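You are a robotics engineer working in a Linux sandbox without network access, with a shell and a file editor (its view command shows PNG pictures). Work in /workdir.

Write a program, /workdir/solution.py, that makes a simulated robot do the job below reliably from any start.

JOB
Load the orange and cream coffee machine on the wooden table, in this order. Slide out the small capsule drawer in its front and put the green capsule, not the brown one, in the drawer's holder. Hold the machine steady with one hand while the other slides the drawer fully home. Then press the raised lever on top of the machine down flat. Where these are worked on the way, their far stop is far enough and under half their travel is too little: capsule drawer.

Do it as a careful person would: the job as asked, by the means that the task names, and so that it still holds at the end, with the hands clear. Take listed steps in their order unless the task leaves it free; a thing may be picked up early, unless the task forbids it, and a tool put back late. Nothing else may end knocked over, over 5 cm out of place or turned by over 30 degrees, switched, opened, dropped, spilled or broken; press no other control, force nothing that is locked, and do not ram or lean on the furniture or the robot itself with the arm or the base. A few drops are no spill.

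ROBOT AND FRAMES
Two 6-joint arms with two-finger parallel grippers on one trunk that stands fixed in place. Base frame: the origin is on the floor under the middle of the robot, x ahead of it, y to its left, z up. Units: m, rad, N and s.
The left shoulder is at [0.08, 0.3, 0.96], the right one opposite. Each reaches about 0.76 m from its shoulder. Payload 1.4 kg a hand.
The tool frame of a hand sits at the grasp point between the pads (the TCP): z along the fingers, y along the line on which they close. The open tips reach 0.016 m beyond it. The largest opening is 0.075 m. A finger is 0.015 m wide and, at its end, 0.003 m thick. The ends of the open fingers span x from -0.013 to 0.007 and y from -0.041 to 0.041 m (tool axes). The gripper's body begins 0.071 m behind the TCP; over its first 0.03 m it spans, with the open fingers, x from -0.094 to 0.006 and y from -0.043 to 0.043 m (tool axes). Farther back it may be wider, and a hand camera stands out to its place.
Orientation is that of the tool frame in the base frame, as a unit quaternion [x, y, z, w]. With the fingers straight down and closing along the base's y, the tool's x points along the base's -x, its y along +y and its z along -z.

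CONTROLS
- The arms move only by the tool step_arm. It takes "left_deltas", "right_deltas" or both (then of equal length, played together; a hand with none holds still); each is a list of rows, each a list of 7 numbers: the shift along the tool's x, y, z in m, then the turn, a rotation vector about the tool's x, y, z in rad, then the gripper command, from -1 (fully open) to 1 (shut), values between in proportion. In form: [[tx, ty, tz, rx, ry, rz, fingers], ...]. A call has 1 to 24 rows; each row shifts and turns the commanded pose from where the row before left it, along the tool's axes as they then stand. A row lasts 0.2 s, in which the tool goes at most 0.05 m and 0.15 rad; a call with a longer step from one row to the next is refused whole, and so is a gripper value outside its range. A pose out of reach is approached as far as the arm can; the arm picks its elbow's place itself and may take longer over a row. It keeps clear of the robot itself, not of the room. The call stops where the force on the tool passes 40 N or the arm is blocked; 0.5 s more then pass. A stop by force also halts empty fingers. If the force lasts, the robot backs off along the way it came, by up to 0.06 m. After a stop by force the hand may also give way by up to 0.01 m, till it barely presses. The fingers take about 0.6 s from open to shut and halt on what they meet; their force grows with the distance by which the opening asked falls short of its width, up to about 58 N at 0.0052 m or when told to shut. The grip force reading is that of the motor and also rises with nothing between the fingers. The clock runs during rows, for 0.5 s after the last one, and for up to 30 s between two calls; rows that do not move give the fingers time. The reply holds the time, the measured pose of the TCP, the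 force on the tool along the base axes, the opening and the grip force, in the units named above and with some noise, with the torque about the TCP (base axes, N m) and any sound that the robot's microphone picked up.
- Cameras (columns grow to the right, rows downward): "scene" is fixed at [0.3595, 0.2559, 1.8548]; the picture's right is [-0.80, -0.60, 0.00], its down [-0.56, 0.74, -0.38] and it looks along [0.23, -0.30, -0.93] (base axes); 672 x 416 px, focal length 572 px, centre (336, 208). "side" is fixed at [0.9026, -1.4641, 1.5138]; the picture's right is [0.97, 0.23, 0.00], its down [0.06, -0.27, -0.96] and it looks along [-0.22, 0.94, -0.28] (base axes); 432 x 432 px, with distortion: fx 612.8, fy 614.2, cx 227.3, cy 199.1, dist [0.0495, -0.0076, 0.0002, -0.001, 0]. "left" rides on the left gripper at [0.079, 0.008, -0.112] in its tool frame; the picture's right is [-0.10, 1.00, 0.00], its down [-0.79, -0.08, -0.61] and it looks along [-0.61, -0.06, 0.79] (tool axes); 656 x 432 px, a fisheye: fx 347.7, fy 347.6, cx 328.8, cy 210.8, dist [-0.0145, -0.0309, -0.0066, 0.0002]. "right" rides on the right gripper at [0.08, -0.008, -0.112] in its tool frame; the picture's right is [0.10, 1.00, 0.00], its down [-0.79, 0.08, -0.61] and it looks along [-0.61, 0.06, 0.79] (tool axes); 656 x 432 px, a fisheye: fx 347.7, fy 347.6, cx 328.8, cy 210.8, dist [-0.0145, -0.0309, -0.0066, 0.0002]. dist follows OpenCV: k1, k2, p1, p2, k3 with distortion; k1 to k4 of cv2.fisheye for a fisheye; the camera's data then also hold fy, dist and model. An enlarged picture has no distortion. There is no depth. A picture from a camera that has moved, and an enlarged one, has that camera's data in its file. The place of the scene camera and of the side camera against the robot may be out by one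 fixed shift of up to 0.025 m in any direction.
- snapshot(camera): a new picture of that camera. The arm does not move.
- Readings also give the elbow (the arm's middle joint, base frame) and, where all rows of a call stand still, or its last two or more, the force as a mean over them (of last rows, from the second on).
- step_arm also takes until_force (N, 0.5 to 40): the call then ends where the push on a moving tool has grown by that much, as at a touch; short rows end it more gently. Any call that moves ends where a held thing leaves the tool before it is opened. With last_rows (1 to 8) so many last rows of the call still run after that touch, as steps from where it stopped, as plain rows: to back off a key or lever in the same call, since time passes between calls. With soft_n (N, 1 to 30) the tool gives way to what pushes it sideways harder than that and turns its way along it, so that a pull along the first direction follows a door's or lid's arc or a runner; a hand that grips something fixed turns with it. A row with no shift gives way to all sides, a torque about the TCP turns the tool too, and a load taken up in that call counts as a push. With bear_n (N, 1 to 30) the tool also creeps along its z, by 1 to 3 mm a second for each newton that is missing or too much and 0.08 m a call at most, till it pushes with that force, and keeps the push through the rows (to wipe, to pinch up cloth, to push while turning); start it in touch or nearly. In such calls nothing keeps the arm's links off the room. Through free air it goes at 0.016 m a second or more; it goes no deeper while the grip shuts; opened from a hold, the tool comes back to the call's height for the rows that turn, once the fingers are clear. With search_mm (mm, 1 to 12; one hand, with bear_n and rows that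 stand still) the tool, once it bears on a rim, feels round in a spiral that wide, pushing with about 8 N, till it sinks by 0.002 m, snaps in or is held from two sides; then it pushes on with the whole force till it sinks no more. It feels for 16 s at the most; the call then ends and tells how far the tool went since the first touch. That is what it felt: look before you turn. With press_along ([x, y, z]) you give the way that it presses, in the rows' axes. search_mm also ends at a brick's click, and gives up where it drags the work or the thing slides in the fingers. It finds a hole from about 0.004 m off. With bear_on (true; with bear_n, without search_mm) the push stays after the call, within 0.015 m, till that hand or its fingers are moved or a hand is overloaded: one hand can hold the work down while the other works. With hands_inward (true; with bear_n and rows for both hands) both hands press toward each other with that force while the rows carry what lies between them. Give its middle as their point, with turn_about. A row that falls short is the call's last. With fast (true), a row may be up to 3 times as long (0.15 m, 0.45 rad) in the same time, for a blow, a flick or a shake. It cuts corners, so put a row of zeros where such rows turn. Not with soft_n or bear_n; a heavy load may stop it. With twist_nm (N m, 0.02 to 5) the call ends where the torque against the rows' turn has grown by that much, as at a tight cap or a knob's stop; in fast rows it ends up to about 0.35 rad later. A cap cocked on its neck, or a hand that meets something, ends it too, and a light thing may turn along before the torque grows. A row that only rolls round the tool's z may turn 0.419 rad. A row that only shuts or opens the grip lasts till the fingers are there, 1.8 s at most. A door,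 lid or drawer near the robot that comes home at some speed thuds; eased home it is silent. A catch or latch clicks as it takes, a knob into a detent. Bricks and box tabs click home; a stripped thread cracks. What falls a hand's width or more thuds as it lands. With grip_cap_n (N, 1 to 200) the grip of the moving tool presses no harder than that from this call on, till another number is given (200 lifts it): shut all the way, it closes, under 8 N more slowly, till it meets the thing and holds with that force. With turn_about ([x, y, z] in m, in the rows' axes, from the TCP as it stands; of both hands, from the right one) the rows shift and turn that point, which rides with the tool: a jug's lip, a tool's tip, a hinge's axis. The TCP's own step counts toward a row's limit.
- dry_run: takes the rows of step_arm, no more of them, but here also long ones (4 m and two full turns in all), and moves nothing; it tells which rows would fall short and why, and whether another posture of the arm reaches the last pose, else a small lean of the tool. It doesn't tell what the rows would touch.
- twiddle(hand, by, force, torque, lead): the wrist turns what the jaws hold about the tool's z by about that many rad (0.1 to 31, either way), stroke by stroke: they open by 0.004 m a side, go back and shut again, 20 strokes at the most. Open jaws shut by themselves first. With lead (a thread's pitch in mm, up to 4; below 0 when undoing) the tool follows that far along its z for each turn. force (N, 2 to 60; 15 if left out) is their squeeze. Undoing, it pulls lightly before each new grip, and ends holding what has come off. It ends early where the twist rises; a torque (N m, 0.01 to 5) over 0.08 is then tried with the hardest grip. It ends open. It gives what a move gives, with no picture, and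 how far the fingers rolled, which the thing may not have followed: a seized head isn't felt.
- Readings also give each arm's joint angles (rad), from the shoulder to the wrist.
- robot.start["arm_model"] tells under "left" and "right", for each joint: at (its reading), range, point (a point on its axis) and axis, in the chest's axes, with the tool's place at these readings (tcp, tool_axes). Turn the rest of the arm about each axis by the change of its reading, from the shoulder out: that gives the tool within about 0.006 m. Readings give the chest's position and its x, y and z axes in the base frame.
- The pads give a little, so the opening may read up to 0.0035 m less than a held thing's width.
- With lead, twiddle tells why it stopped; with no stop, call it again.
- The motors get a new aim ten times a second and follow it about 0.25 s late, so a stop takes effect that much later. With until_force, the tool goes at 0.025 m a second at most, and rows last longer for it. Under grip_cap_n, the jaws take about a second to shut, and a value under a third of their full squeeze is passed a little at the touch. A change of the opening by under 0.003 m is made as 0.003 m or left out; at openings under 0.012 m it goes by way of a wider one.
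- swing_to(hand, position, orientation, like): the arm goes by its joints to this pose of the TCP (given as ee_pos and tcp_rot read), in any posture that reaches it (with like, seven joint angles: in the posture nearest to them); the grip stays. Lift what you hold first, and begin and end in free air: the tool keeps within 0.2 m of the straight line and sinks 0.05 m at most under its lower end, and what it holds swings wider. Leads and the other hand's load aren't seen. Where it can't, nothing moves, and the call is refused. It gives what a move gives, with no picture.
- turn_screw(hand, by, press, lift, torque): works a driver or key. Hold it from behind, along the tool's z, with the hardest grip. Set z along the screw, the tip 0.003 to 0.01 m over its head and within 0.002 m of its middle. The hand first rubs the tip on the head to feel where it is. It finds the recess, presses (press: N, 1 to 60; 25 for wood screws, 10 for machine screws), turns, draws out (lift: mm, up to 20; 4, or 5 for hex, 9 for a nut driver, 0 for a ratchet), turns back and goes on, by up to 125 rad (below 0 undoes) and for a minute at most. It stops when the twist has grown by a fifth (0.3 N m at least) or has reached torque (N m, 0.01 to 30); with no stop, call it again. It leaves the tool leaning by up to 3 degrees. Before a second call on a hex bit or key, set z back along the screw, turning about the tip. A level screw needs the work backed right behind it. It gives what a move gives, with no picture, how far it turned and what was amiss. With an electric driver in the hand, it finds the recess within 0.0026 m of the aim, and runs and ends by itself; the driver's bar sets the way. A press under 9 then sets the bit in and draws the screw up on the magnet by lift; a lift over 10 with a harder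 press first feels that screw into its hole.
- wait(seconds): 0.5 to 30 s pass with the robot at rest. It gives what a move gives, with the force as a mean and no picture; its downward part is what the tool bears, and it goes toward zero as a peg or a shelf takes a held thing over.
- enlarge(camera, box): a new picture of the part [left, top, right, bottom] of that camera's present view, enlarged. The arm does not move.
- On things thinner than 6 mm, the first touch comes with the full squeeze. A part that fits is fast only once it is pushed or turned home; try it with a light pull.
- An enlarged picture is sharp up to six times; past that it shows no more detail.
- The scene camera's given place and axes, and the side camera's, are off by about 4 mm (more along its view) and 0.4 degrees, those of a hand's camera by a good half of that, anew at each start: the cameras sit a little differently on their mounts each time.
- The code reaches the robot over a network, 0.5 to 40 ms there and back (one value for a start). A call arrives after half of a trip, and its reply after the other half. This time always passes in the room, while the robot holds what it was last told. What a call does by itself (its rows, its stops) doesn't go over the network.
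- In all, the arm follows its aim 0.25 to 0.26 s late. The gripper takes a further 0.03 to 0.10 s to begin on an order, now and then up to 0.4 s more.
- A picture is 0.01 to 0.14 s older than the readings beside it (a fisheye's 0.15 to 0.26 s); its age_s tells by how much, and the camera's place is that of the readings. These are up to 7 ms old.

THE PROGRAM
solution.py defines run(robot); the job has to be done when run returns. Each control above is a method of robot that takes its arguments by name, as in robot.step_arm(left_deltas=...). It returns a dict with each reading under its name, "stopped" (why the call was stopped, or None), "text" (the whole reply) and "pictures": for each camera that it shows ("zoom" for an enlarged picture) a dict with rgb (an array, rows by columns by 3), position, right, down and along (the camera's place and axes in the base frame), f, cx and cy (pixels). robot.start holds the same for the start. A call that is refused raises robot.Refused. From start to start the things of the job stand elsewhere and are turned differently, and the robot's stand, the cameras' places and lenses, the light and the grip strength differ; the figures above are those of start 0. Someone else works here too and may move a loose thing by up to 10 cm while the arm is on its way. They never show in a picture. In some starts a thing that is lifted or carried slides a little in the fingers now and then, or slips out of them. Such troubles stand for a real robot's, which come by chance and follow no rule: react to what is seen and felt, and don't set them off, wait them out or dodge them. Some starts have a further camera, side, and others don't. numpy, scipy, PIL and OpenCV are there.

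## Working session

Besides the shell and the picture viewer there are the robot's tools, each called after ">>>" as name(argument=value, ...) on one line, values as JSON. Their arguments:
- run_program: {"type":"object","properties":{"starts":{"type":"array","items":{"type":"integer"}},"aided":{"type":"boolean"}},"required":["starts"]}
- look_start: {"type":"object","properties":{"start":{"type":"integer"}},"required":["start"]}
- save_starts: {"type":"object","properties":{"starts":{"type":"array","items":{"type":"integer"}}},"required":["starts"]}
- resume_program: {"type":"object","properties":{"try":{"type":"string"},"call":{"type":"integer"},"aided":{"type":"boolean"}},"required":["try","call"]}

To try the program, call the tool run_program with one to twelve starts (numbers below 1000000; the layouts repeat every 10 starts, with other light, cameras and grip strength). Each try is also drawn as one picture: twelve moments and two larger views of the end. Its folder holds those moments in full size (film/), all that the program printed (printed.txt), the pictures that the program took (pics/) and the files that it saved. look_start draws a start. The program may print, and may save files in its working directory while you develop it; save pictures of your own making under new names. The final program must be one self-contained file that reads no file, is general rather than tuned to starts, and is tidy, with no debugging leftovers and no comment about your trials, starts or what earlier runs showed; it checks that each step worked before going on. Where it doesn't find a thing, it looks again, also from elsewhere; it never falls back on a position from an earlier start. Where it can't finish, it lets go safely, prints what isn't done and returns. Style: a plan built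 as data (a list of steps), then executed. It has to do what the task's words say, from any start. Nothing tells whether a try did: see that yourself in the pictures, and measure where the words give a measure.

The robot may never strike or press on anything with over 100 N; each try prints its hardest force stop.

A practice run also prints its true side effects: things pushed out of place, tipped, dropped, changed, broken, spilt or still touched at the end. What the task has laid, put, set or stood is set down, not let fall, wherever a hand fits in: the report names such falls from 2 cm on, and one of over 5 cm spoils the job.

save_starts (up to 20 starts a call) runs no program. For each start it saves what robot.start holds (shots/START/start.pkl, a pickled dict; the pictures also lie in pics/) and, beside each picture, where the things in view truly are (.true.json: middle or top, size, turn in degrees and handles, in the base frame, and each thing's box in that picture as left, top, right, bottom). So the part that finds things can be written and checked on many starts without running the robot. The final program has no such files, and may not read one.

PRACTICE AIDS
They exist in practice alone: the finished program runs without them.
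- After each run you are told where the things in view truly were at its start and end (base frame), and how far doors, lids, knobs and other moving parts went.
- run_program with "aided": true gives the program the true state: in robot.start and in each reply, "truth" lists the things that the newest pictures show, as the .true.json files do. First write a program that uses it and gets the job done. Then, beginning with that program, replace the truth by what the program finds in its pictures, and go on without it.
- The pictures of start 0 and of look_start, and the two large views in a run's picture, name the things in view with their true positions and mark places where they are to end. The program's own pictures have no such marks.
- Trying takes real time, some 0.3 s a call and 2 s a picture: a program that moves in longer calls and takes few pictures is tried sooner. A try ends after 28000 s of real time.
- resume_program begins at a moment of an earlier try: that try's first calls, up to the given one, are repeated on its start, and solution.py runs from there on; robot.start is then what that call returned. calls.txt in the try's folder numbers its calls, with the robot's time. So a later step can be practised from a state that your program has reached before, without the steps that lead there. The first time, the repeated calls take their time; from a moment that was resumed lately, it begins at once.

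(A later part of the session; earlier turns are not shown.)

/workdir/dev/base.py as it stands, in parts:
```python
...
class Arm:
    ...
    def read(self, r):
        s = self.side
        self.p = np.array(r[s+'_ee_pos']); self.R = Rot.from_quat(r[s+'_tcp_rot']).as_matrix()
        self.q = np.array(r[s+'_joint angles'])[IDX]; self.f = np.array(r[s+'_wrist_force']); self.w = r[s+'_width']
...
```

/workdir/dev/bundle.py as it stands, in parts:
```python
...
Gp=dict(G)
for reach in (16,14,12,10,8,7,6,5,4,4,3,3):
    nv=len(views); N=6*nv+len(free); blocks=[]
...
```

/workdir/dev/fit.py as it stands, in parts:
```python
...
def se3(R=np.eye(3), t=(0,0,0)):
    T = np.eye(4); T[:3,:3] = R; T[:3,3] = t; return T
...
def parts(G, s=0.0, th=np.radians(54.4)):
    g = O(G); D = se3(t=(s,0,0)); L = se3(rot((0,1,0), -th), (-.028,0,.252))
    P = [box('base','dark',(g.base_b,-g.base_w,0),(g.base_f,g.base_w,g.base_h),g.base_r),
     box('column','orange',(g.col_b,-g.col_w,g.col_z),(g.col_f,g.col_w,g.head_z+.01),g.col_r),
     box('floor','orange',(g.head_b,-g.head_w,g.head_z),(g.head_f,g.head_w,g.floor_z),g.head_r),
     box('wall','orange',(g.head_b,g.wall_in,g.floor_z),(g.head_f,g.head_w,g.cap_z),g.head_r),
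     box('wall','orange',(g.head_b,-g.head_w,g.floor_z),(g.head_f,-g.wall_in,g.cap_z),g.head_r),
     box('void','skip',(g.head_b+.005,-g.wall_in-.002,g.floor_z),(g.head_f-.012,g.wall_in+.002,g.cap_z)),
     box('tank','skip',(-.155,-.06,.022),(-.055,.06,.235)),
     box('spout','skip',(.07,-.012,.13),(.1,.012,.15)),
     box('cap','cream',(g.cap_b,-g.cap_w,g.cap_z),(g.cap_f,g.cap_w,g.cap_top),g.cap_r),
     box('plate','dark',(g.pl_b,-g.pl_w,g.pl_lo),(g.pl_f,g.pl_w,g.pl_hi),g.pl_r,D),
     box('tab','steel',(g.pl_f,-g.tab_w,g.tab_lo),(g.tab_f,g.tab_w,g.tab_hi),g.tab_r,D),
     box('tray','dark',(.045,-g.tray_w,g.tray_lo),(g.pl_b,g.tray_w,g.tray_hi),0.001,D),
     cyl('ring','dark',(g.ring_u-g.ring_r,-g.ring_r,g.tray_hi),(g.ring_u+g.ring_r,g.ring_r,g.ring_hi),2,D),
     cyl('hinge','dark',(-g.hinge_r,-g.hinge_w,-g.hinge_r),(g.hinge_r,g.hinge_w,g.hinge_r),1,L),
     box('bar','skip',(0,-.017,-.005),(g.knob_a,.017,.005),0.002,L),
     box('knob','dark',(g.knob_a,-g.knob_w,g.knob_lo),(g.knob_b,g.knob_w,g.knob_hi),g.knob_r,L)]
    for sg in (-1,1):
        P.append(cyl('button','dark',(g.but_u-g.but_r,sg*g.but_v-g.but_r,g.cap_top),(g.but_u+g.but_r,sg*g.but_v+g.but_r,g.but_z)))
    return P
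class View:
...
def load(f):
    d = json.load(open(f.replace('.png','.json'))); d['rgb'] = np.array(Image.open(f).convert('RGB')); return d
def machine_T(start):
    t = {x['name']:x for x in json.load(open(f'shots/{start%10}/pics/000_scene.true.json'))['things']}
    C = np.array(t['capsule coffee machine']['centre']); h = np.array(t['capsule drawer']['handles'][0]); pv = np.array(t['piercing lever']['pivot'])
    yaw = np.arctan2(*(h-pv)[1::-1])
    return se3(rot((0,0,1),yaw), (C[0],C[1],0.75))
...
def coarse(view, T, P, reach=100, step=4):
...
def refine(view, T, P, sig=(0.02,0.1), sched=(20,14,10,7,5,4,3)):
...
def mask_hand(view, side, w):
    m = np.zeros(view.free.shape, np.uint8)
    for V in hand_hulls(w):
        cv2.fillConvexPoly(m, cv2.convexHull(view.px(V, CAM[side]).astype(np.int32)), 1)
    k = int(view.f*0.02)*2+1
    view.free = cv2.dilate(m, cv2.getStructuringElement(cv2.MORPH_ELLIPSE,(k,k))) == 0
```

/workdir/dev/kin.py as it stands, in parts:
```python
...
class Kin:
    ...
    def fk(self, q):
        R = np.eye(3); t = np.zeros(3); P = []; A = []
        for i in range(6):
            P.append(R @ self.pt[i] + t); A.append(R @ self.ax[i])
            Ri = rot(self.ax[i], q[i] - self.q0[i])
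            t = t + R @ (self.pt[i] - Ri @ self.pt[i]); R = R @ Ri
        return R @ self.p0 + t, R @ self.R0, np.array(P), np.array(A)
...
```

>>> run_program(starts=[6,13,29], aided=true)

```text
start 6: the program ran to its end; ended at 93 s after 86 calls; force stops 0; side effects: none; picture: runs/007_start6/film.png
truly, at the start (base frame, m): capsule drawer middle [0.528, -0.011, 0.924], slid to 0.0001 (shut 0.0, open 0.072); coffee capsule middle [0.459, -0.163, 0.764], turned -139.0 degrees; capsule holder top [0.551, -0.003, 0.924], turned -72.0 degrees; capsule coffee machine middle [0.637, 0.025, 0.871], turned -72.0 degrees; piercing lever middle [0.611, 0.016, 1.079], turned to 54.3 degrees (shut 0.0, open 55.0); coffee capsule middle [0.45, -0.24, 0.764], turned -180.0 degrees; crumb of crust middle [0.378, 0.244, 0.753], turned -46.0 degrees; crumb of crust middle [0.425, 0.24, 0.752], turned 180.0 degrees; crumb of crust middle [0.4, 0.224, 0.752], turned -113.0 degrees; crumb of crust middle [0.355, 0.228, 0.751], turned 22.0 degrees; napkin middle [0.427, 0.387, 0.751], its own corners [[0.57, 0.525, 0.751], [0.31, 0.532, 0.753], [0.295, 0.266, 0.751], [0.555, 0.259, 0.752]], 100% lying open; mandarin middle [0.658, 0.27, 0.779], turned 180.0 degrees; short coffee button middle [0.537, 0.033, 0.995], slid to -0.0 (shut 0.0, open 0.002); fruit bowl middle [0.7, 0.27, 0.779], turned -180.0 degrees; long coffee button middle [0.561, -0.041, 0.995], slid to -0.0 (shut 0.0, open 0.002); mandarin middle [0.713, 0.242, 0.778], turned 180.0 degrees
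truly, at the end (base frame, m): capsule drawer middle [0.528, -0.011, 0.924], slid to 0.0001 (shut 0.0, open 0.072); coffee capsule middle [0.459, -0.163, 0.764], turned -139.0 degrees; capsule holder top [0.551, -0.003, 0.924], turned -72.0 degrees; capsule coffee machine middle [0.637, 0.025, 0.871], turned -72.0 degrees; piercing lever middle [0.611, 0.016, 1.079], turned to 54.3 degrees (shut 0.0, open 55.0); crumb of crust middle [0.378, 0.244, 0.753], turned -46.0 degrees; crumb of crust middle [0.355, 0.228, 0.751], turned 22.0 degrees; coffee capsule middle [0.45, -0.24, 0.764], turned -180.0 degrees; crumb of crust middle [0.4, 0.224, 0.752], turned -113.0 degrees; crumb of crust middle [0.425, 0.24, 0.752], turned 180.0 degrees; napkin middle [0.427, 0.387, 0.751], its own corners [[0.57, 0.525, 0.751], [0.31, 0.532, 0.753], [0.295, 0.266, 0.751], [0.555, 0.259, 0.752]], 100% lying open; short coffee button middle [0.537, 0.033, 0.995], slid to -0.0 (shut 0.0, open 0.002); long coffee button middle [0.561, -0.041, 0.995], slid to -0.0 (shut 0.0, open 0.002); mandarin middle [0.658, 0.27, 0.779], turned 180.0 degrees; fruit bowl middle [0.7, 0.27, 0.779], turned -180.0 degrees; mandarin middle [0.713, 0.242, 0.778], turned 180.0 degrees
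truly, parts that move: capsule drawer slides from 0 (shut) to 72 (open) mm: 0.1 at the start, 0.1 to 0.1 on the way, 0.1 at the end; piercing lever turns from 0 (shut) to 55 (open) degrees: 54.3 at the start, 54.3 to 54.3 on the way, 54.3 at the end; short coffee button slides from 0 (shut) to 2 (open) mm: -0 at the start, -0 to -0 on the way, -0 at the end; long coffee button slides from 0 (shut) to 2 (open) mm: -0 at the start, -0 to -0 on the way, -0 at the end
 stop None {}
rand right t 72.5 p [ 0.3905 -0.054   0.9541] err [-3.4  0.4 -1.2] rot [0.4 0.4 0.2] F [-3.3 -1.3 -1.2] w 0.075 0.0 stop None {}
rand right t 73.4 p [ 0.3819 -0.0549  0.9366] err [-0.7 -0.9 -3.7] rot [-0.7  0.5 -0.1] F [ 3.3  4.8 -0.3] w 0.075 0.0 stop None {}
rand right t 74.6 p [ 0.3941 -0.0665  0.9532] err [-1.7 -0.6 -6. ] rot [-0.   0.3 -0.4] F [-0.9 -0.3 -2.8] w 0.075 0.0 stop None {}
rand right t 75.9 p [ 0.3976 -0.0703  0.9747] err [-0.9 -2.5 -6.2] rot [-0.5  0.7  0.1] F [-0.3 -1.4 -2.7] w 0.075 0.2 stop None {}
rand right t 77.2 p [ 0.391  -0.058   0.9598] err [ 1.8 -2.9  5.9] rot [ 0.  -0.5 -0.4] F [ 1.3 -0.4  1.5] w 0.075 0.0 stop None {}
rand right t 78.2 p [ 0.3962 -0.0646  0.9576] err [-1.8 -1.8  1.5] rot [ 0.1 -0.3 -0.7] F [-4.2 -2.4 -1.5] w 0.075 0.1 stop None {}
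rand right t 79.3 p [ 0.3894 -0.058   0.9567] err [-0.8 -2.2 -1. ] rot [-0.   0.1  0.6] F [-1.  -2.1 -0.4] w 0.075 0.0 stop None {}
rand right t 80.0 p [ 0.3877 -0.0577  0.9485] err [-0.4 -1.  -2.5] rot [-0.8  0.6 -0. ] F [4.3 3.  0.4] w 0.075 0.1 stop None {}
rand right t 80.8 p [ 0.3853 -0.0588  0.9575] err [-2.1 -0.8 -2.9] rot [ 0.2  0.6 -0.3] F [-1.  -2.2 -2.2] w 0.075 0.1 stop None {}
rand right t 82.1 p [ 0.3961 -0.0517  0.9476] err [-0.9  0.2  5.5] rot [ 0.8  0.1 -0.3] F [0.  0.4 3. ] w 0.075 0.1 stop None {}
rand right t 83.1 p [ 0.3894 -0.0554  0.9538] err [-2.9  0.3 -6. ] rot [-0.6  0.4 -0. ] F [ 0.6  0.9 -3.6] w 0.075 0.0 stop None {}
rand right t 84.2 p [ 0.3723 -0.048   0.9535] err [-1.2 -0.4 -1.2] rot [-0.5  0.8  0.1] F [4.1 1.8 0.7] w 0.075 0.0 stop None {}
rand right t 85.5 p [ 0.3911 -0.0579  0.9652] err [-1.8  0.1  3.5] rot [ 0.2 -0.4 -0.3] F [-4.1 -1.6 -1.2] w 0.075 0.0 stop None {}
rand right t 86.5 p [ 0.3969 -0.0579  0.9543] err [-0.4 -0.1  5.7] rot [ 0.5  0.1 -0.3] F [ 0.6 -0.9  2.2] w 0.075 0.1 stop None {}
rand right t 87.4 p [ 0.3903 -0.0605  0.9605] err [-1.8 -0.   1.4] rot [ 0.1 -0.2 -0. ] F [-1.7 -1.4 -2.3] w 0.075 0.1 stop None {}
rand right t 89.0 p [ 0.3852 -0.0507  0.9363] err [0.8 0.3 6.8] rot [ 0.3 -0.2  0.2] F [ 0.  -0.9  2. ] w 0.075 0.0 stop None {}
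rand right t 90.1 p [ 0.3944 -0.0544  0.9502] err [-1.   0.8 -1.7] rot [ 0.  -0.  -0.3] F [-3.2 -1.7 -3.2] w 0.075 0.1 stop None {}
rand right t 90.8 p [ 0.3897 -0.0483  0.9504] err [1.1 0.9 2.3] rot [ 0.5  0.1 -0.1] F [-0.7 -2.1 -0.5] w 0.075 0.0 stop None {}
 right t 93.2 p [ 0.3284 -0.3006  0.9648] err [-1.6 -0.6 -5.2] rot [-0.2  0.4 -0.1] F [ 0.6  1.6 -2. ] w 0.075 0.0 stop None {}

start 13: the program ran to its end; ended at 94 s after 86 calls; force stops 0; side effects: none; picture: runs/007_start13/film.png
truly, at the start (base frame, m): capsule drawer middle [0.59, -0.011, 0.924], slid to 0.0001 (shut 0.0, open 0.072); coffee capsule middle [0.447, 0.048, 0.764], turned -90.0 degrees; capsule holder top [0.613, -0.013, 0.924], turned -95.0 degrees; capsule coffee machine middle [0.704, -0.021, 0.871], turned -95.0 degrees; piercing lever middle [0.676, -0.019, 1.079], turned to 54.3 degrees (shut 0.0, open 55.0); coffee capsule middle [0.396, -0.028, 0.764], turned 135.0 degrees; crumb of crust middle [0.688, 0.335, 0.752], turned -158.0 degrees; crumb of crust middle [0.688, 0.365, 0.753], turned -91.0 degrees; long coffee button middle [0.608, -0.052, 0.995], slid to -0.0 (shut 0.0, open 0.002); tea towel middle [0.572, -0.573, 1.037], its own corners [[0.661, -0.478, 0.911], [0.473, -0.657, 0.913], [0.491, -0.667, 0.918], [0.67, -0.483, 0.921]], 6% lying open; short coffee button middle [0.615, 0.026, 0.995], slid to -0.0 (shut 0.0, open 0.002); capsule coffee machine plug middle [0.807, -0.31, 0.771], turned 134.0 degrees
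truly, at the end (base frame, m): capsule drawer middle [0.59, -0.011, 0.924], slid to 0.0001 (shut 0.0, open 0.072); coffee capsule middle [0.447, 0.048, 0.764], turned -90.0 degrees; capsule holder top [0.613, -0.013, 0.924], turned -95.0 degrees; capsule coffee machine middle [0.704, -0.021, 0.871], turned -95.0 degrees; piercing lever middle [0.676, -0.019, 1.079], turned to 54.3 degrees (shut 0.0, open 55.0); coffee capsule middle [0.396, -0.028, 0.764], turned 135.0 degrees; tea towel middle [0.572, -0.573, 1.037], its own corners [[0.661, -0.478, 0.911], [0.473, -0.657, 0.913], [0.491, -0.667, 0.918], [0.67, -0.483, 0.921]], 6% lying open; long coffee button middle [0.608, -0.052, 0.995], slid to -0.0 (shut 0.0, open 0.002); short coffee button middle [0.615, 0.026, 0.995], slid to -0.0 (shut 0.0, open 0.002); crumb of crust middle [0.66, 0.37, 0.751], turned -23.0 degrees; crumb of crust middle [0.688, 0.335, 0.752], turned -158.0 degrees; crumb of crust middle [0.688, 0.365, 0.753], turned -91.0 degrees; crumb of crust middle [0.718, 0.329, 0.752], turned 135.0 degrees
truly, parts that move: capsule drawer slides from 0 (shut) to 72 (open) mm: 0.1 at the start, 0.1 to 0.1 on the way, 0.1 at the end; piercing lever turns from 0 (shut) to 55 (open) degrees: 54.3 at the start, 54.3 to 54.3 on the way, 54.3 at the end; long coffee button slides from 0 (shut) to 2 (open) mm: -0 at the start, -0 to -0 on the way, -0 at the end; short coffee button slides from 0 (shut) to 2 (open) mm: -0 at the start, -0 to -0 on the way, -0 at the end
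 {}
rand right t 72.3 p [0.4465 0.0047 0.9579] err [-2.9  2.1  2.6] rot [ 0.9 -0.3  0.2] F [-4.3 -3.2 -1.8] w 0.0749 0.1 stop None {}
rand right t 73.3 p [0.4383 0.0022 0.9366] err [ 0.3 -0.8 -3.7] rot [-0.9  0.6  0.1] F [6.5 6.9 0.1] w 0.0749 0.1 stop None {}
rand right t 74.5 p [ 0.4505 -0.0078  0.9525] err [-0.8  1.1 -6.7] rot [-0.2  0.2 -0.2] F [ 0.3  1.1 -1.7] w 0.0749 0.1 stop None {}
rand right t 75.8 p [ 0.4536 -0.0118  0.972 ] err [-0.4 -1.  -8.9] rot [-0.5  0.6  0.3] F [-0.5 -0.6 -2.3] w 0.0749 0.2 stop None {}
rand right t 77.1 p [ 0.4465 -0.      0.9605] err [ 1.8 -1.9  6.6] rot [ 0.4 -0.6 -0.3] F [2.3 0.6 3. ] w 0.0749 0.1 stop None {}
rand right t 78.1 p [ 0.4519 -0.0048  0.959 ] err [-1.5  1.   2.9] rot [ 0.2 -0.3 -0.6] F [3.2 3.1 1.4] w 0.0749 0.2 stop None {}
rand right t 79.2 p [4.464e-01 2.000e-04 9.587e-01] err [ 0.7 -0.9  1. ] rot [ 0.1 -0.4  0.2] F [-0.7 -1.3 -0.6] w 0.0749 0.1 stop None {}
rand right t 80.0 p [ 0.4433 -0.0016  0.9432] err [-0.2 -1.9 -7.8] rot [-0.8  0.7 -0.2] F [5.6 4.5 0.8] w 0.0749 0.0 stop None {}
rand right t 80.7 p [ 0.442  -0.002   0.9578] err [-0.8 -1.  -2.6] rot [ 0.6  0.  -0.3] F [-1.8 -3.1 -2.2] w 0.0749 0.1 stop None {}
rand right t 82.1 p [0.4511 0.0028 0.9442] err [-1.3 -2.3  2.1] rot [ 0.3  0.2 -0.2] F [2.8 2.1 1.2] w 0.0749 0.1 stop None {}
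rand right t 83.1 p [ 4.456e-01 -4.000e-04  9.494e-01] err [ -2.2  -1.6 -10.4] rot [-1.3  0.3  0.3] F [-0.1 -0.2 -3.7] w 0.0749 0.1 stop None {}
rand right t 84.2 p [0.4301 0.0085 0.9496] err [ 1.2 -0.9 -5.1] rot [-0.8  0.7  0.6] F [2.8 1.  1.2] w 0.0749 0.0 stop None {}
rand right t 85.6 p [ 0.4454 -0.0023  0.9548] err [-3.  -1.3 -6.9] rot [-0.7  0.4 -0.5] F [-0.7 -0.6 -2.4] w 0.0749 0.0 stop None {}
rand right t 86.5 p [ 0.4536 -0.0012  0.9526] err [ 0.9 -0.4  4. ] rot [ 0.5  0.2 -0.4] F [1.5 0.1 1.9] w 0.0749 0.0 stop None {}
rand right t 87.4 p [ 0.4454 -0.0042  0.9559] err [-2.2 -0.7 -3.2] rot [-0.5 -0.4  0.3] F [-1.9 -0.9 -1.1] w 0.0749 0.2 stop None {}
rand right t 89.0 p [0.44   0.0053 0.9349] err [ 0.1 -0.7  5.4] rot [ 0.3 -0.2  0.2] F [-1.4 -1.5  0.4] w 0.0749 0.1 stop None {}
rand right t 90.1 p [0.4489 0.0018 0.9434] err [-1.9 -0.  -8.5] rot [-0.6  0.4 -0.3] F [-1.5 -0.2 -3.8] w 0.0749 0.0 stop None {}
rand right t 90.8 p [0.4448 0.0067 0.9442] err [ 0.8 -1.1 -3.9] rot [ 0.   0.4 -0.3] F [ 2.   0.3 -0.7] w 0.0749 0.0 stop None {}
 right t 93.6 p [ 0.333  -0.3012  0.9732] err [ 3.  -1.2  3.2] rot [-0.1 -0.7 -0.4] F [1.2 1.3 1.4] w 0.0749 0.1 stop None {}

start 29: the program ran to its end; ended at 91 s after 86 calls; force stops 0; side effects: none; picture: runs/007_start29/film.png
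truly, at the start (base frame, m): capsule drawer middle [0.517, 0.012, 0.924], slid to 0.0001 (shut 0.0, open 0.072); coffee capsule middle [0.385, -0.064, 0.764], turned -62.0 degrees; capsule holder top [0.54, 0.006, 0.924], turned -105.0 degrees; capsule coffee machine middle [0.627, -0.018, 0.871], turned -105.0 degrees; piercing lever middle [0.6, -0.01, 1.079], turned to 54.3 degrees (shut 0.0, open 55.0); coffee capsule middle [0.4, -0.24, 0.764], turned -180.0 degrees; crumb of crust middle [0.375, 0.24, 0.752], turned 180.0 degrees; napkin middle [0.377, 0.387, 0.751], its own corners [[0.52, 0.525, 0.751], [0.26, 0.532, 0.753], [0.245, 0.266, 0.751], [0.505, 0.259, 0.752]], 100% lying open; crumb of crust middle [0.328, 0.244, 0.753], turned -46.0 degrees; crumb of crust middle [0.35, 0.224, 0.752], turned -113.0 degrees; crumb of crust middle [0.305, 0.228, 0.751], turned 22.0 degrees; mandarin middle [0.608, 0.27, 0.779], turned 180.0 degrees; fruit bowl middle [0.65, 0.27, 0.779], turned -180.0 degrees; mandarin middle [0.663, 0.242, 0.778], turned 180.0 degrees; mandarin middle [0.672, 0.299, 0.779], turned -179.0 degrees; long coffee button middle [0.528, -0.031, 0.995], slid to -0.0 (shut 0.0, open 0.002)
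truly, at the end (base frame, m): capsule drawer middle [0.517, 0.012, 0.924], slid to 0.0001 (shut 0.0, open 0.072); coffee capsule middle [0.385, -0.064, 0.764], turned -62.0 degrees; capsule holder top [0.54, 0.006, 0.924], turned -105.0 degrees; capsule coffee machine middle [0.627, -0.018, 0.871], turned -105.0 degrees; piercing lever middle [0.6, -0.01, 1.079], turned to 54.3 degrees (shut 0.0, open 55.0); coffee capsule middle [0.4, -0.24, 0.764], turned -180.0 degrees; crumb of crust middle [0.328, 0.244, 0.753], turned -46.0 degrees; crumb of crust middle [0.375, 0.24, 0.752], turned 180.0 degrees; crumb of crust middle [0.305, 0.228, 0.751], turned 22.0 degrees; crumb of crust middle [0.35, 0.224, 0.752], turned -113.0 degrees; napkin middle [0.377, 0.387, 0.751], its own corners [[0.52, 0.525, 0.751], [0.26, 0.532, 0.753], [0.245, 0.266, 0.751], [0.505, 0.259, 0.752]], 100% lying open; long coffee button middle [0.528, -0.031, 0.995], slid to -0.0 (shut 0.0, open 0.002); mandarin middle [0.608, 0.27, 0.779], turned 180.0 degrees; short coffee button middle [0.548, 0.044, 0.995], slid to -0.0 (shut 0.0, open 0.002); fruit bowl middle [0.65, 0.27, 0.779], turned -180.0 degrees; mandarin middle [0.663, 0.242, 0.778], turned 180.0 degrees
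truly, parts that move: capsule drawer slides from 0 (shut) to 72 (open) mm: 0.1 at the start, 0.1 to 0.1 on the way, 0.1 at the end; piercing lever turns from 0 (shut) to 55 (open) degrees: 54.3 at the start, 54.3 to 54.3 on the way, 54.3 at the end; long coffee button slides from 0 (shut) to 2 (open) mm: -0 at the start, -0 to -0 on the way, -0 at the end; short coffee button slides from 0 (shut) to 2 (open) mm: -0 at the start, -0 to -0 on the way, -0 at the end
9] err [ 1.8 -2.8 -3.2] rot [-1.   0.1 -0.6] F [3.2 5.6 1.1] w 0.075 0.1 stop None {}
rand right t 70.4 p [0.3778 0.0517 0.9579] err [-2.6  1.2  2.6] rot [0.8 0.3 0.1] F [-2.5 -2.7 -0.8] w 0.075 0.0 stop None {}
rand right t 71.3 p [0.3706 0.0499 0.9341] err [ 1.5 -1.  -6.2] rot [-1.2  1.   0.2] F [2.6 3.8 1. ] w 0.075 0.1 stop None {}
rand right t 72.4 p [0.3823 0.0388 0.9524] err [ 0.  -0.2 -6.8] rot [-0.5  0.4 -0.3] F [-2.8 -3.3 -4. ] w 0.075 0.1 stop None {}
rand right t 73.7 p [0.3855 0.037  0.9811] err [ 0.5 -0.1  0.2] rot [0.2 0.2 0.2] F [-1.4 -2.2 -2. ] w 0.075 0.1 stop None {}
rand right t 75.1 p [0.3784 0.0476 0.9602] err [ 2.7 -2.2  6.3] rot [ 0.3 -0.5 -0.6] F [-0.3  0.1  0.6] w 0.075 0.1 stop None {}
rand right t 76.0 p [0.3849 0.042  0.9518] err [ 0.5 -0.1 -4.3] rot [-0.4  0.3 -0.4] F [1.4 4.  0. ] w 0.075 0.0 stop None {}
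rand right t 77.1 p [0.3772 0.048  0.9559] err [ 0.5 -1.1 -1.8] rot [-0.1  0.5  0.3] F [1.7 2.6 0.3] w 0.075 0.0 stop None {}
rand right t 77.8 p [0.376  0.0478 0.9463] err [ 1.5 -0.5 -4.7] rot [-0.6  1.  -0.2] F [2.1 3.8 0.7] w 0.075 0.1 stop None {}
rand right t 78.6 p [0.3747 0.0454 0.9602] err [ 0.9 -1.5 -0.2] rot [ 0.5  0.1 -0.3] F [-2.3 -5.2 -1.5] w 0.075 0.0 stop None {}
rand right t 79.9 p [0.3834 0.0527 0.9468] err [-0.1 -0.3  4.7] rot [ 1.   0.2 -0.1] F [-1.7 -3.   0.4] w 0.075 0.0 stop None {}
rand right t 80.8 p [0.3783 0.048  0.9526] err [-0.5 -1.2 -7.2] rot [-1.1  0.4 -0.1] F [ 2.7  5.2 -0.1] w 0.075 0.2 stop None {}
rand right t 81.9 p [0.3616 0.0575 0.9518] err [ 1.7  0.2 -2.9] rot [-0.3  0.8  0.4] F [4.2 4.2 1.5] w 0.075 0.0 stop None {}
rand right t 83.2 p [0.3791 0.0472 0.9571] err [-0.3  0.3 -4.6] rot [-0.5  0.3 -0.4] F [1.8 4.  0.7] w 0.075 0.1 stop None {}
rand right t 84.2 p [0.3855 0.0471 0.9518] err [ 1.7 -0.   3.2] rot [ 0.7  0.5 -0.3] F [1.1 3.5 1.6] w 0.075 0.1 stop None {}
rand right t 85.1 p [0.3772 0.0436 0.9537] err [-1.4 -0.8 -5.4] rot [-0.9  0.1  0.1] F [-1.3 -0.4 -1.6] w 0.075 0.1 stop None {}
rand right t 86.6 p [0.3714 0.0525 0.9323] err [ 0.5 -1.4  2.8] rot [0.5 0.5 0.1] F [ 0.3 -0.8  1. ] w 0.075 0.0 stop None {}
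rand right t 87.7 p [0.381  0.0499 0.946 ] err [-0.9  0.2 -5.9] rot [-0.8  0.3 -0.3] F [3.2 6.  0.2] w 0.075 0.1 stop None {}
rand right t 88.5 p [0.3765 0.0533 0.9479] err [ 1.5 -2.4 -0.2] rot [-0.   0.5 -0.2] F [-2.7 -6.9 -2.8] w 0.075 0.1 stop None {}
 right t 91.4 p [ 0.3319 -0.3011  0.9693] err [ 1.9 -1.1 -0.7] rot [ 0.1 -0.5 -0.3] F [1.8 1.8 2.3] w 0.075 0.1 stop None {}
```

```bash
cd /workdir; python3 - <<'EOF'
import re
s=open('dev/bundle.py').read()
s=s.replace("fixed=[","G=json.load(open('dev/G.json')); G.update(but_u=.0925,knob_a=.148,knob_b=.178,knob_w=.023,knob_lo=-.01,knob_hi=.01,base_r=.006,cap_r=.008)\nfixed=['base_r','cap_r',")
s=s.replace("(16,14,12,10,8,7,6,5,4,4,3,3)","(10,8,7,6,5,4,4,3,3)")
open('dev/bundle.py','w').write(s)
s=open('dev/fit.py').read().replace("(-.028,0,.252)","(-.0274,0,.252)")
open('dev/fit.py','w').write(s)
EOF
python3 dev/bundle.py | grep base_f
cat > dev/an.py <<'EOF'
from fit import *
G=json.load(open('dev/G.json')); P=parts(G)
np.set_printoptions(precision=1)
for st in (6,13,29):
    LOG,PICS,am=pickle.load(open(f'runs/007_start{st}/log.pkl','rb')); M=machine_T(st)
    for side in ('left','right'):
        k=Kin(am[side],np.array([0,0,.96])); A=[];B=[];info=[]
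        for sd,p,R,q,w,pic in PICS:
            if sd!=side: continue
            v=View(pic); mask_hand(v,side,w); T0=np.linalg.inv(M)@v.T
            T=coarse(v,T0,P,100); T,pix,wt=refine(v,T,P)
            X=np.linalg.inv(se3(R,p))@v.T
            Tt=M@T@np.linalg.inv(X)
            e=np.r_[Tt[:3,3]-p,Rot.from_matrix(Tt[:3,:3]@R.T).as_rotvec()]
            pc,Rc,Pp,Ax=k.fk(q); J=np.vstack([np.cross(Ax,pc-Pp).T,Ax.T]); W=np.array([1,1,1,.2,.2,.2])
            A.append(J*W[:,None]);B.append(e*W); info.append((wt.sum(),len(wt),np.linalg.norm(pc-p)))
        A=np.array(A);B=np.array(B); dq=np.linalg.lstsq(A.reshape(-1,6),B.reshape(-1),rcond=None)[0]
        print(st,side,'dq deg',np.degrees(dq))
        if st==6 or (st==13 and side=='left'):
          for a,b,i in zip(A,B,info): print('   err mm',b[:3]*1e3,'deg',np.degrees(b[3:]*5),' resid',(b-a@dq)[:3]*1e3,np.degrees((b-a@dq)[3:]*5),'w %d/%d fk %.1f'%(i[0],i[1],i[2]*1e3))
        else: print('   rms resid',np.sqrt(((B-A@dq)**2).mean(0))*1e3)
        E=[];D=[];qp=None
        for tag,sd,cp,cR,p,R,q,f,tq,w in LOG:
            if sd!=side: continue
            pc,Rc,Pp,Ax=k.fk(q); J=np.vstack([np.cross(Ax,pc-Pp).T,Ax.T])
            e=np.linalg.solve(J,np.r_[cp-p,Rot.from_matrix(cR@R.T).as_rotvec()])
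            if qp is not None and tag=='rand': E.append(e); D.append(q-qp)
            qp=q
        E=np.array(E)*1e3;D=np.array(D)*1e3
        print('   lag mrad + ',np.array([E[D[:,j]>3,j].mean() for j in range(6)]),'sd',np.array([E[D[:,j]>3,j].std() for j in range(6)]),' - ',np.array([E[D[:,j]<-3,j].mean() for j in range(6)]),'sd',np.array([E[D[:,j]<-3,j].std() for j in range(6)]))
EOF
python3 dev/an.py
```

```text
{'base_f': 0.1518, 'base_b': -0.1519, 'base_w': 0.064, 'base_h': 0.0215, 'base_r': 0.006, 'col_f': 0.0306, 'col_b': -0.0504, 'col_w': 0.0613, 'col_r': 0.0062, 'col_z': 0.0219, 'head_f': 0.1278, 'head_b': -0.05, 'head_w': 0.0627, 'head_z': 0.1504, 'head_r': 0.004, 'floor_z': 0.167, 'wall_in': 0.045, 'cap_f': 0.1276, 'cap_b': -0.0452, 'cap_w': 0.062, 'cap_z': 0.2135, 'cap_top': 0.2433, 'cap_r': 0.008, 'pl_b': 0.1296, 'pl_f': 0.1376, 'pl_w': 0.044, 'pl_lo': 0.1664, 'pl_hi': 0.19, 'pl_r': 0.002, 'tab_f': 0.171, 'tab_w': 0.0222, 'tab_lo': 0.1732, 'tab_hi': 0.1831, 'tab_r': 0.003, 'tray_w': 0.0418, 'tray_lo': 0.167, 'tray_hi': 0.1713, 'ring_u': 0.091, 'ring_r': 0.0265, 'ring_hi': 0.187, 'but_u': 0.0925, 'but_v': 0.039, 'but_r': 0.0107, 'but_z': 0.247, 'hinge_r': 0.0076, 'hinge_w': 0.0217, 'knob_a': 0.1502, 'knob_b': 0.1806, 'knob_w': 0.0204, 'knob_lo': -0.0047, 'knob_hi': 0.011, 'knob_r': 0.006}
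6 left dq deg [-0.3 -0.3  0.8 -0.1 -0.   3.7]
   err mm [-2.2  1.5 -2.9] deg [-2.1  0.1  3.3]  resid [-2.6  0.6 -0.8] [-0.1 -0.5  0.1] w 92/219 fk 0.7
   err mm [ 2.5  0.9 -1.4] deg [-2.7  0.3  2.6]  resid [ 1.9 -0.8  0.9] [-0.1  0.2  0.2] w 89/207 fk 0.5
   err mm [-1.7  1.7 -3.3] deg [-2.2  1.2  2.8]  resid [ 0.2  0.1 -0.3] [-0.2 -0.2 -0.1] w 91/256 fk 0.3
   err mm [-4.1  3.9 -4.3] deg [-1.8  1.8  3. ]  resid [-0.9  2.7 -1.1] [-0.1 -0.3 -0. ] w 95/223 fk 0.6
   err mm [ 2.   1.5 -2.3] deg [-3.1  0.4  1.9]  resid [1.1 0.7 0.3] [-0.1  0.   0. ] w 58/92 fk 0.6
   err mm [ 2.6  0.7 -4.4] deg [-3.1  0.1  1.4]  resid [ 2.4 -1.5 -2.1] [ 0.  -0.6  0.1] w 83/204 fk 0.4
   err mm [-0.8 -0.3 -2.5] deg [-2.   1.   2.9]  resid [-0.5 -2.5 -0.4] [0.2 0.1 0. ] w 55/233 fk 0.3
   err mm [-4.6  2.4 -1. ] deg [-1.8  0.6  3.2]  resid [-3.1  0.4  1.2] [-0.  -0.2 -0.2] w 38/193 fk 0.4
   lag mrad +  [ 0.9 11.7  7.8  5.8  3.8  4. ] sd [2.6 3.1 7.7 6.1 2.7 3.1]  -  [ -4.  -14.  -10.   -5.8  -7.4  -7.5] sd [1.7 3.9 5.1 7.3 3.5 3.8]
6 right dq deg [-1.6  3.  -2.4  4.5 -1.2  3.3]
   err mm [ -2.3  -9.3 -16.4] deg [-0.4  4.8 -3.5]  resid [-1.9 -2.6 -3.1] [ 0.2 -0.6 -0.1] w 119/201 fk 0.2
   err mm [  5.6 -10.3 -17.2] deg [ 0.3  5.3 -2.1]  resid [ 3.1 -4.1  0.4] [0.6 0.3 0.4] w 87/204 fk 0.5
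   err mm [ -3.9  -6.6 -15.8] deg [ 1.   6.7 -2.9]  resid [-0.9  0.5 -1.7] [0.3 0.  0.2] w 76/229 fk 0.3
   err mm [-6.  -2.6 -9.6] deg [ 1.1  7.2 -3.3]  resid [-0.6  5.3  3.4] [-0.5  0.   0. ] w 92/210 fk 0.5
   err mm [  1.6  -4.2 -22.2] deg [ 0.4  5.2 -1.6]  resid [-3.8 -0.  -3.1] [ 0.5 -0.   0.3] w 61/113 fk 0.2
   err mm [  6.7  -5.7 -23.6] deg [ 0.4  5.6 -1.4]  resid [ 1.1 -4.  -3.3] [ 0.9  0.4 -0.1] w 72/206 fk 0.3
   err mm [  2.1 -10.8 -12.8] deg [-0.7  6.5 -3. ]  resid [ 3.3 -3.9  2.4] [-0.   0.9  0.1] w 35/216 fk 0.4
   err mm [  2.4   1.7 -12. ] deg [-0.9  5.6 -3.2]  resid [ 8.2  7.9 -0.2] [-1.5 -0.5  0.4] w 13/203 fk 0.4
   lag mrad +  [3.5 8.2 6.4 4.9 6.9 3. ] sd [2.6 5.  6.2 5.5 3.  4.3]  -  [ -3.8  -7.3 -10.  -11.3  -6.   -8.2] sd [2.4 3.6 4.4 6.6 3.  1.7]
13 left dq deg [-1.1  0.4 -0.2  1.7 -1.8  1.4]
   err mm [-2.8  5.  -7.3] deg [-0.5  2.4  1.3]  resid [-0.9 -0.3 -1. ] [ 0.  -0.4  0.3] w 114/212 fk 0.5
   err mm [ 2.1  3.9 -6.4] deg [-0.6  2.6  0.6]  resid [ 2.2 -1.2  1.8] [-0.1  0.2  0.1] w 80/200 fk 0.3
   err mm [-4.5  2.9 -6.6] deg [-0.9  3.   1. ]  resid [-0.6 -1.8 -0.8] [0.1 0.1 0.2] w 112/239 fk 0.5
   err mm [-5.6  7.2 -5. ] deg [-1.8  3.   0.5]  resid [-0.4  3.1 -1. ] [-0.2 -0.  -0.4] w 92/214 fk 0.5
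   err mm [ -1.6   3.5 -10.9] deg [-0.8  1.5 -0.4]  resid [-2.9 -0.6 -2.2] [-0.3 -0.9 -0.4] w 57/99 fk 0.5
   err mm [ -0.1   5.1 -11.7] deg [-0.5  1.8 -0.6]  resid [-1.5  2.1 -2.8] [-0.4 -0.3 -0.3] w 80/212 fk 0.4
   err mm [ 1.2  4.2 -3.6] deg [0.2 3.5 0.6]  resid [ 3.5 -1.1  3.2] [ 0.7  0.8 -0.1] w 45/223 fk 0.7
   err mm [-4.6  4.9 -3.6] deg [-1.   3.   1.2]  resid [0.2 0.7 1.5] [0.1 0.2 0.1] w 43/195 fk 0.5
   lag mrad +  [ 3.6 12.8  2.6 10.4  3.7  7.8] sd [1.8 3.2 3.8 3.3 2.9 1.3]  -  [ -3.3 -13.4 -12.8  -2.2  -5.4  -5.8] sd [1.3 2.7 4.8 5.  2.1 1.1]
13 right dq deg [ 1.6 -1.3  1.4 -1.4  3.1 -0.2]
   rms resid [2.9 2.5 2.1 1.7 2.7 1.5]
   lag mrad +  [ 2.7 11.   6.3 13.4  3.9  6.8] sd [1.8 2.6 5.  4.2 3.  3.1]  -  [ -5.1 -12.6 -15.2  -6.8  -7.8  -7.2] sd [0.8 2.4 5.3 5.4 4.3 2.3]
29 left dq deg [-0.3  0.4 -0.2  0.8 -0.1  1. ]
   rms resid [2.3 2.8 2.3 1.4 1.8 0.7]
   lag mrad +  [ 3.5 10.2  4.6  9.2  4.   4.9] sd [1.8 2.7 3.2 4.9 2.7 2.6]  -  [ -3.7  -8.9 -11.9  -4.7  -3.9  -2.9] sd [1.8 3.2 3.8 4.8 3.1 1.7]
29 right dq deg [-0.1 -0.5  1.4  1.2  0.7  2.2]
   rms resid [2.5 3.  3.3 1.3 2.4 1.3]
   lag mrad +  [6.  9.9 9.6 0.4 9.9 3. ] sd [1.5 2.7 5.  6.3 3.3 3.3]  -  [ -2.  -14.1  -2.6 -10.2  -5.7  -6.6] sd [1.5 3.6 5.  5.1 2.4 1.5]
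```

```bash
cd /workdir; ls; ls dev runs; cat dev/kin.py; cat dev/base.py; cat dev/mk.sh
```

```text
dev
pics
runs
shots
solution.py
start0
view
dev:
G.json
an.py
base.py
bundle.py
exp.py
fit.py
kin.py
mk.sh
mont.py
ov.py
reach.py

runs:
002_start0
003_start1
004_start1
005_start6
006_start2
007_start13
007_start29
007_start6
import numpy as np
from scipy.spatial.transform import Rotation as Rot
IDX = [0, 1, 3, 4, 5, 6]
def rot(axis, a):
    x, y, z = axis
    K = np.array([[0, -z, y], [z, 0, -x], [-y, x, 0]])
    return np.eye(3) + np.sin(a) * K + (1 - np.cos(a)) * K @ K
class Kin:
    def __init__(self, m, chest):
        self.q0 = np.array(m['at'])[IDX]
        self.lim = np.array(m['range'])[IDX]
        self.pt = np.array(m['point'])[IDX] + chest
        ax = np.array(m['axis'])[IDX]
        self.ax = ax / np.linalg.norm(ax, axis=1)[:, None]
        self.p0 = np.array(m['tcp']) + chest
        self.R0 = Rot.from_matrix(np.array(m['tool_axes']).T).as_matrix()
    def fk(self, q):
        R = np.eye(3); t = np.zeros(3); P = []; A = []
        for i in range(6):
            P.append(R @ self.pt[i] + t); A.append(R @ self.ax[i])
            Ri = rot(self.ax[i], q[i] - self.q0[i])
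            t = t + R @ (self.pt[i] - Ri @ self.pt[i]); R = R @ Ri
        return R @ self.p0 + t, R @ self.R0, np.array(P), np.array(A)
    def ik(self, p, R, q=None):
        q = self.q0.copy() if q is None else np.array(q)
        for _ in range(60):
            pc, Rc, P, A = self.fk(q)
            e = np.r_[p - pc, 0.3 * Rot.from_matrix(R @ Rc.T).as_rotvec()]
            if np.linalg.norm(e) < 2e-4: break
            J = np.vstack([np.cross(A, pc - P).T, 0.3 * A.T])
            dq = np.linalg.solve(J.T @ J + 1e-4 * np.eye(6), J.T @ e)
            q = np.clip(q + dq * min(1, 0.4 / np.abs(dq).max()), self.lim[:, 0], self.lim[:, 1])
        return q, np.linalg.norm(e)
    def margin(self, q):
        return np.minimum(q - self.lim[:, 0], self.lim[:, 1] - q)
def tool(heading, tilt, roll=0.0):
    """fingers lean `tilt` from straight down toward `heading`."""
    return rot((0,0,1), heading) @ rot((0,1,0), -tilt) @ np.diag([-1., 1, -1]) @ rot((0,0,1), roll)
LOG = []; PICS = []
def proj(p, X):
    d = np.asarray(X) - p['position']
    x, y, z = d @ p['right'], d @ p['down'], d @ p['along']
    return p['cx'] + p['f']*x/z, p['cy'] + p['f']*y/z
class Arm:
    def __init__(self, robot, side):
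        self.robot, self.side = robot, side
        self.kin = Kin(robot.start['arm_model'][side], np.array(robot.start['chest position']))
        self.read(robot.start)
        self.cp, self.cR, self.grip = self.p.copy(), self.R.copy(), -1.0
    def read(self, r):
        s = self.side
        self.p = np.array(r[s+'_ee_pos']); self.R = Rot.from_quat(r[s+'_tcp_rot']).as_matrix()
        self.q = np.array(r[s+'_joint angles'])[IDX]; self.f = np.array(r[s+'_wrist_force']); self.w = r[s+'_width']
    def move(self, p=None, R=None, grip=None, step=0.03, turn=0.12, hold=0, tag='', **kw):
        p = self.cp if p is None else np.array(p, float); R = self.cR if R is None else R
        if grip is not None: self.grip = grip
        rv = Rot.from_matrix(self.cR.T @ R).as_rotvec()
        n = max(1, int(np.ceil(max(np.linalg.norm(p-self.cp)/step, np.linalg.norm(rv)/turn))))
        rows = []; Rc = self.cR
        for i in range(n):
            rows.append([*(Rc.T @ (p-self.cp)/n), *(rv/n), self.grip]); Rc = Rc @ Rot.from_rotvec(rv/n).as_matrix()
        rows += [[0]*6+[self.grip]]*hold
        rows = [[float(x) for x in r] for r in rows]
        for i in range(0, len(rows), 24):
            r = self.robot.step_arm(**{self.side+'_deltas': rows[i:i+24]}, **kw)
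            if r['stopped']: break
        self.cp, self.cR = p, R
        self.read(r)
        print(tag, self.side, 't', r['time_s'], 'p', self.p, 'err', np.round((self.p-p)*1e3,1), 'rot', np.round(np.degrees(Rot.from_matrix(self.R@R.T).as_rotvec()),1), 'F', self.f, 'w', self.w, r[self.side+'_grip_force'], 'stop', r['stopped'], {k:v for k,v in r.items() if 'sound' in k or 'hear' in k})
        self.last = r; LOG.append((tag, self.side, self.cp.copy(), self.cR.copy(), self.p.copy(), self.R.copy(), self.q.copy(), self.f.copy(), np.array(r[self.side+"_torque"]), self.w))
        return r
def zoom(robot, cam, X, r):
    u, v = proj(robot.start['pictures'][cam], X)
    H, W = robot.start["pictures"][cam]["rgb"].shape[:2]; u = np.clip(u, r, W-r); v = np.clip(v, r, H-r)
    return robot.enlarge(camera=cam, box=[int(u-r), int(v-r), int(u+r), int(v+r)])
def truth(r):
    T = r['truth']; return {t['name']: t for t in T}
cat dev/kin.py dev/base.py ${1:-dev/exp.py} > solution.py
```

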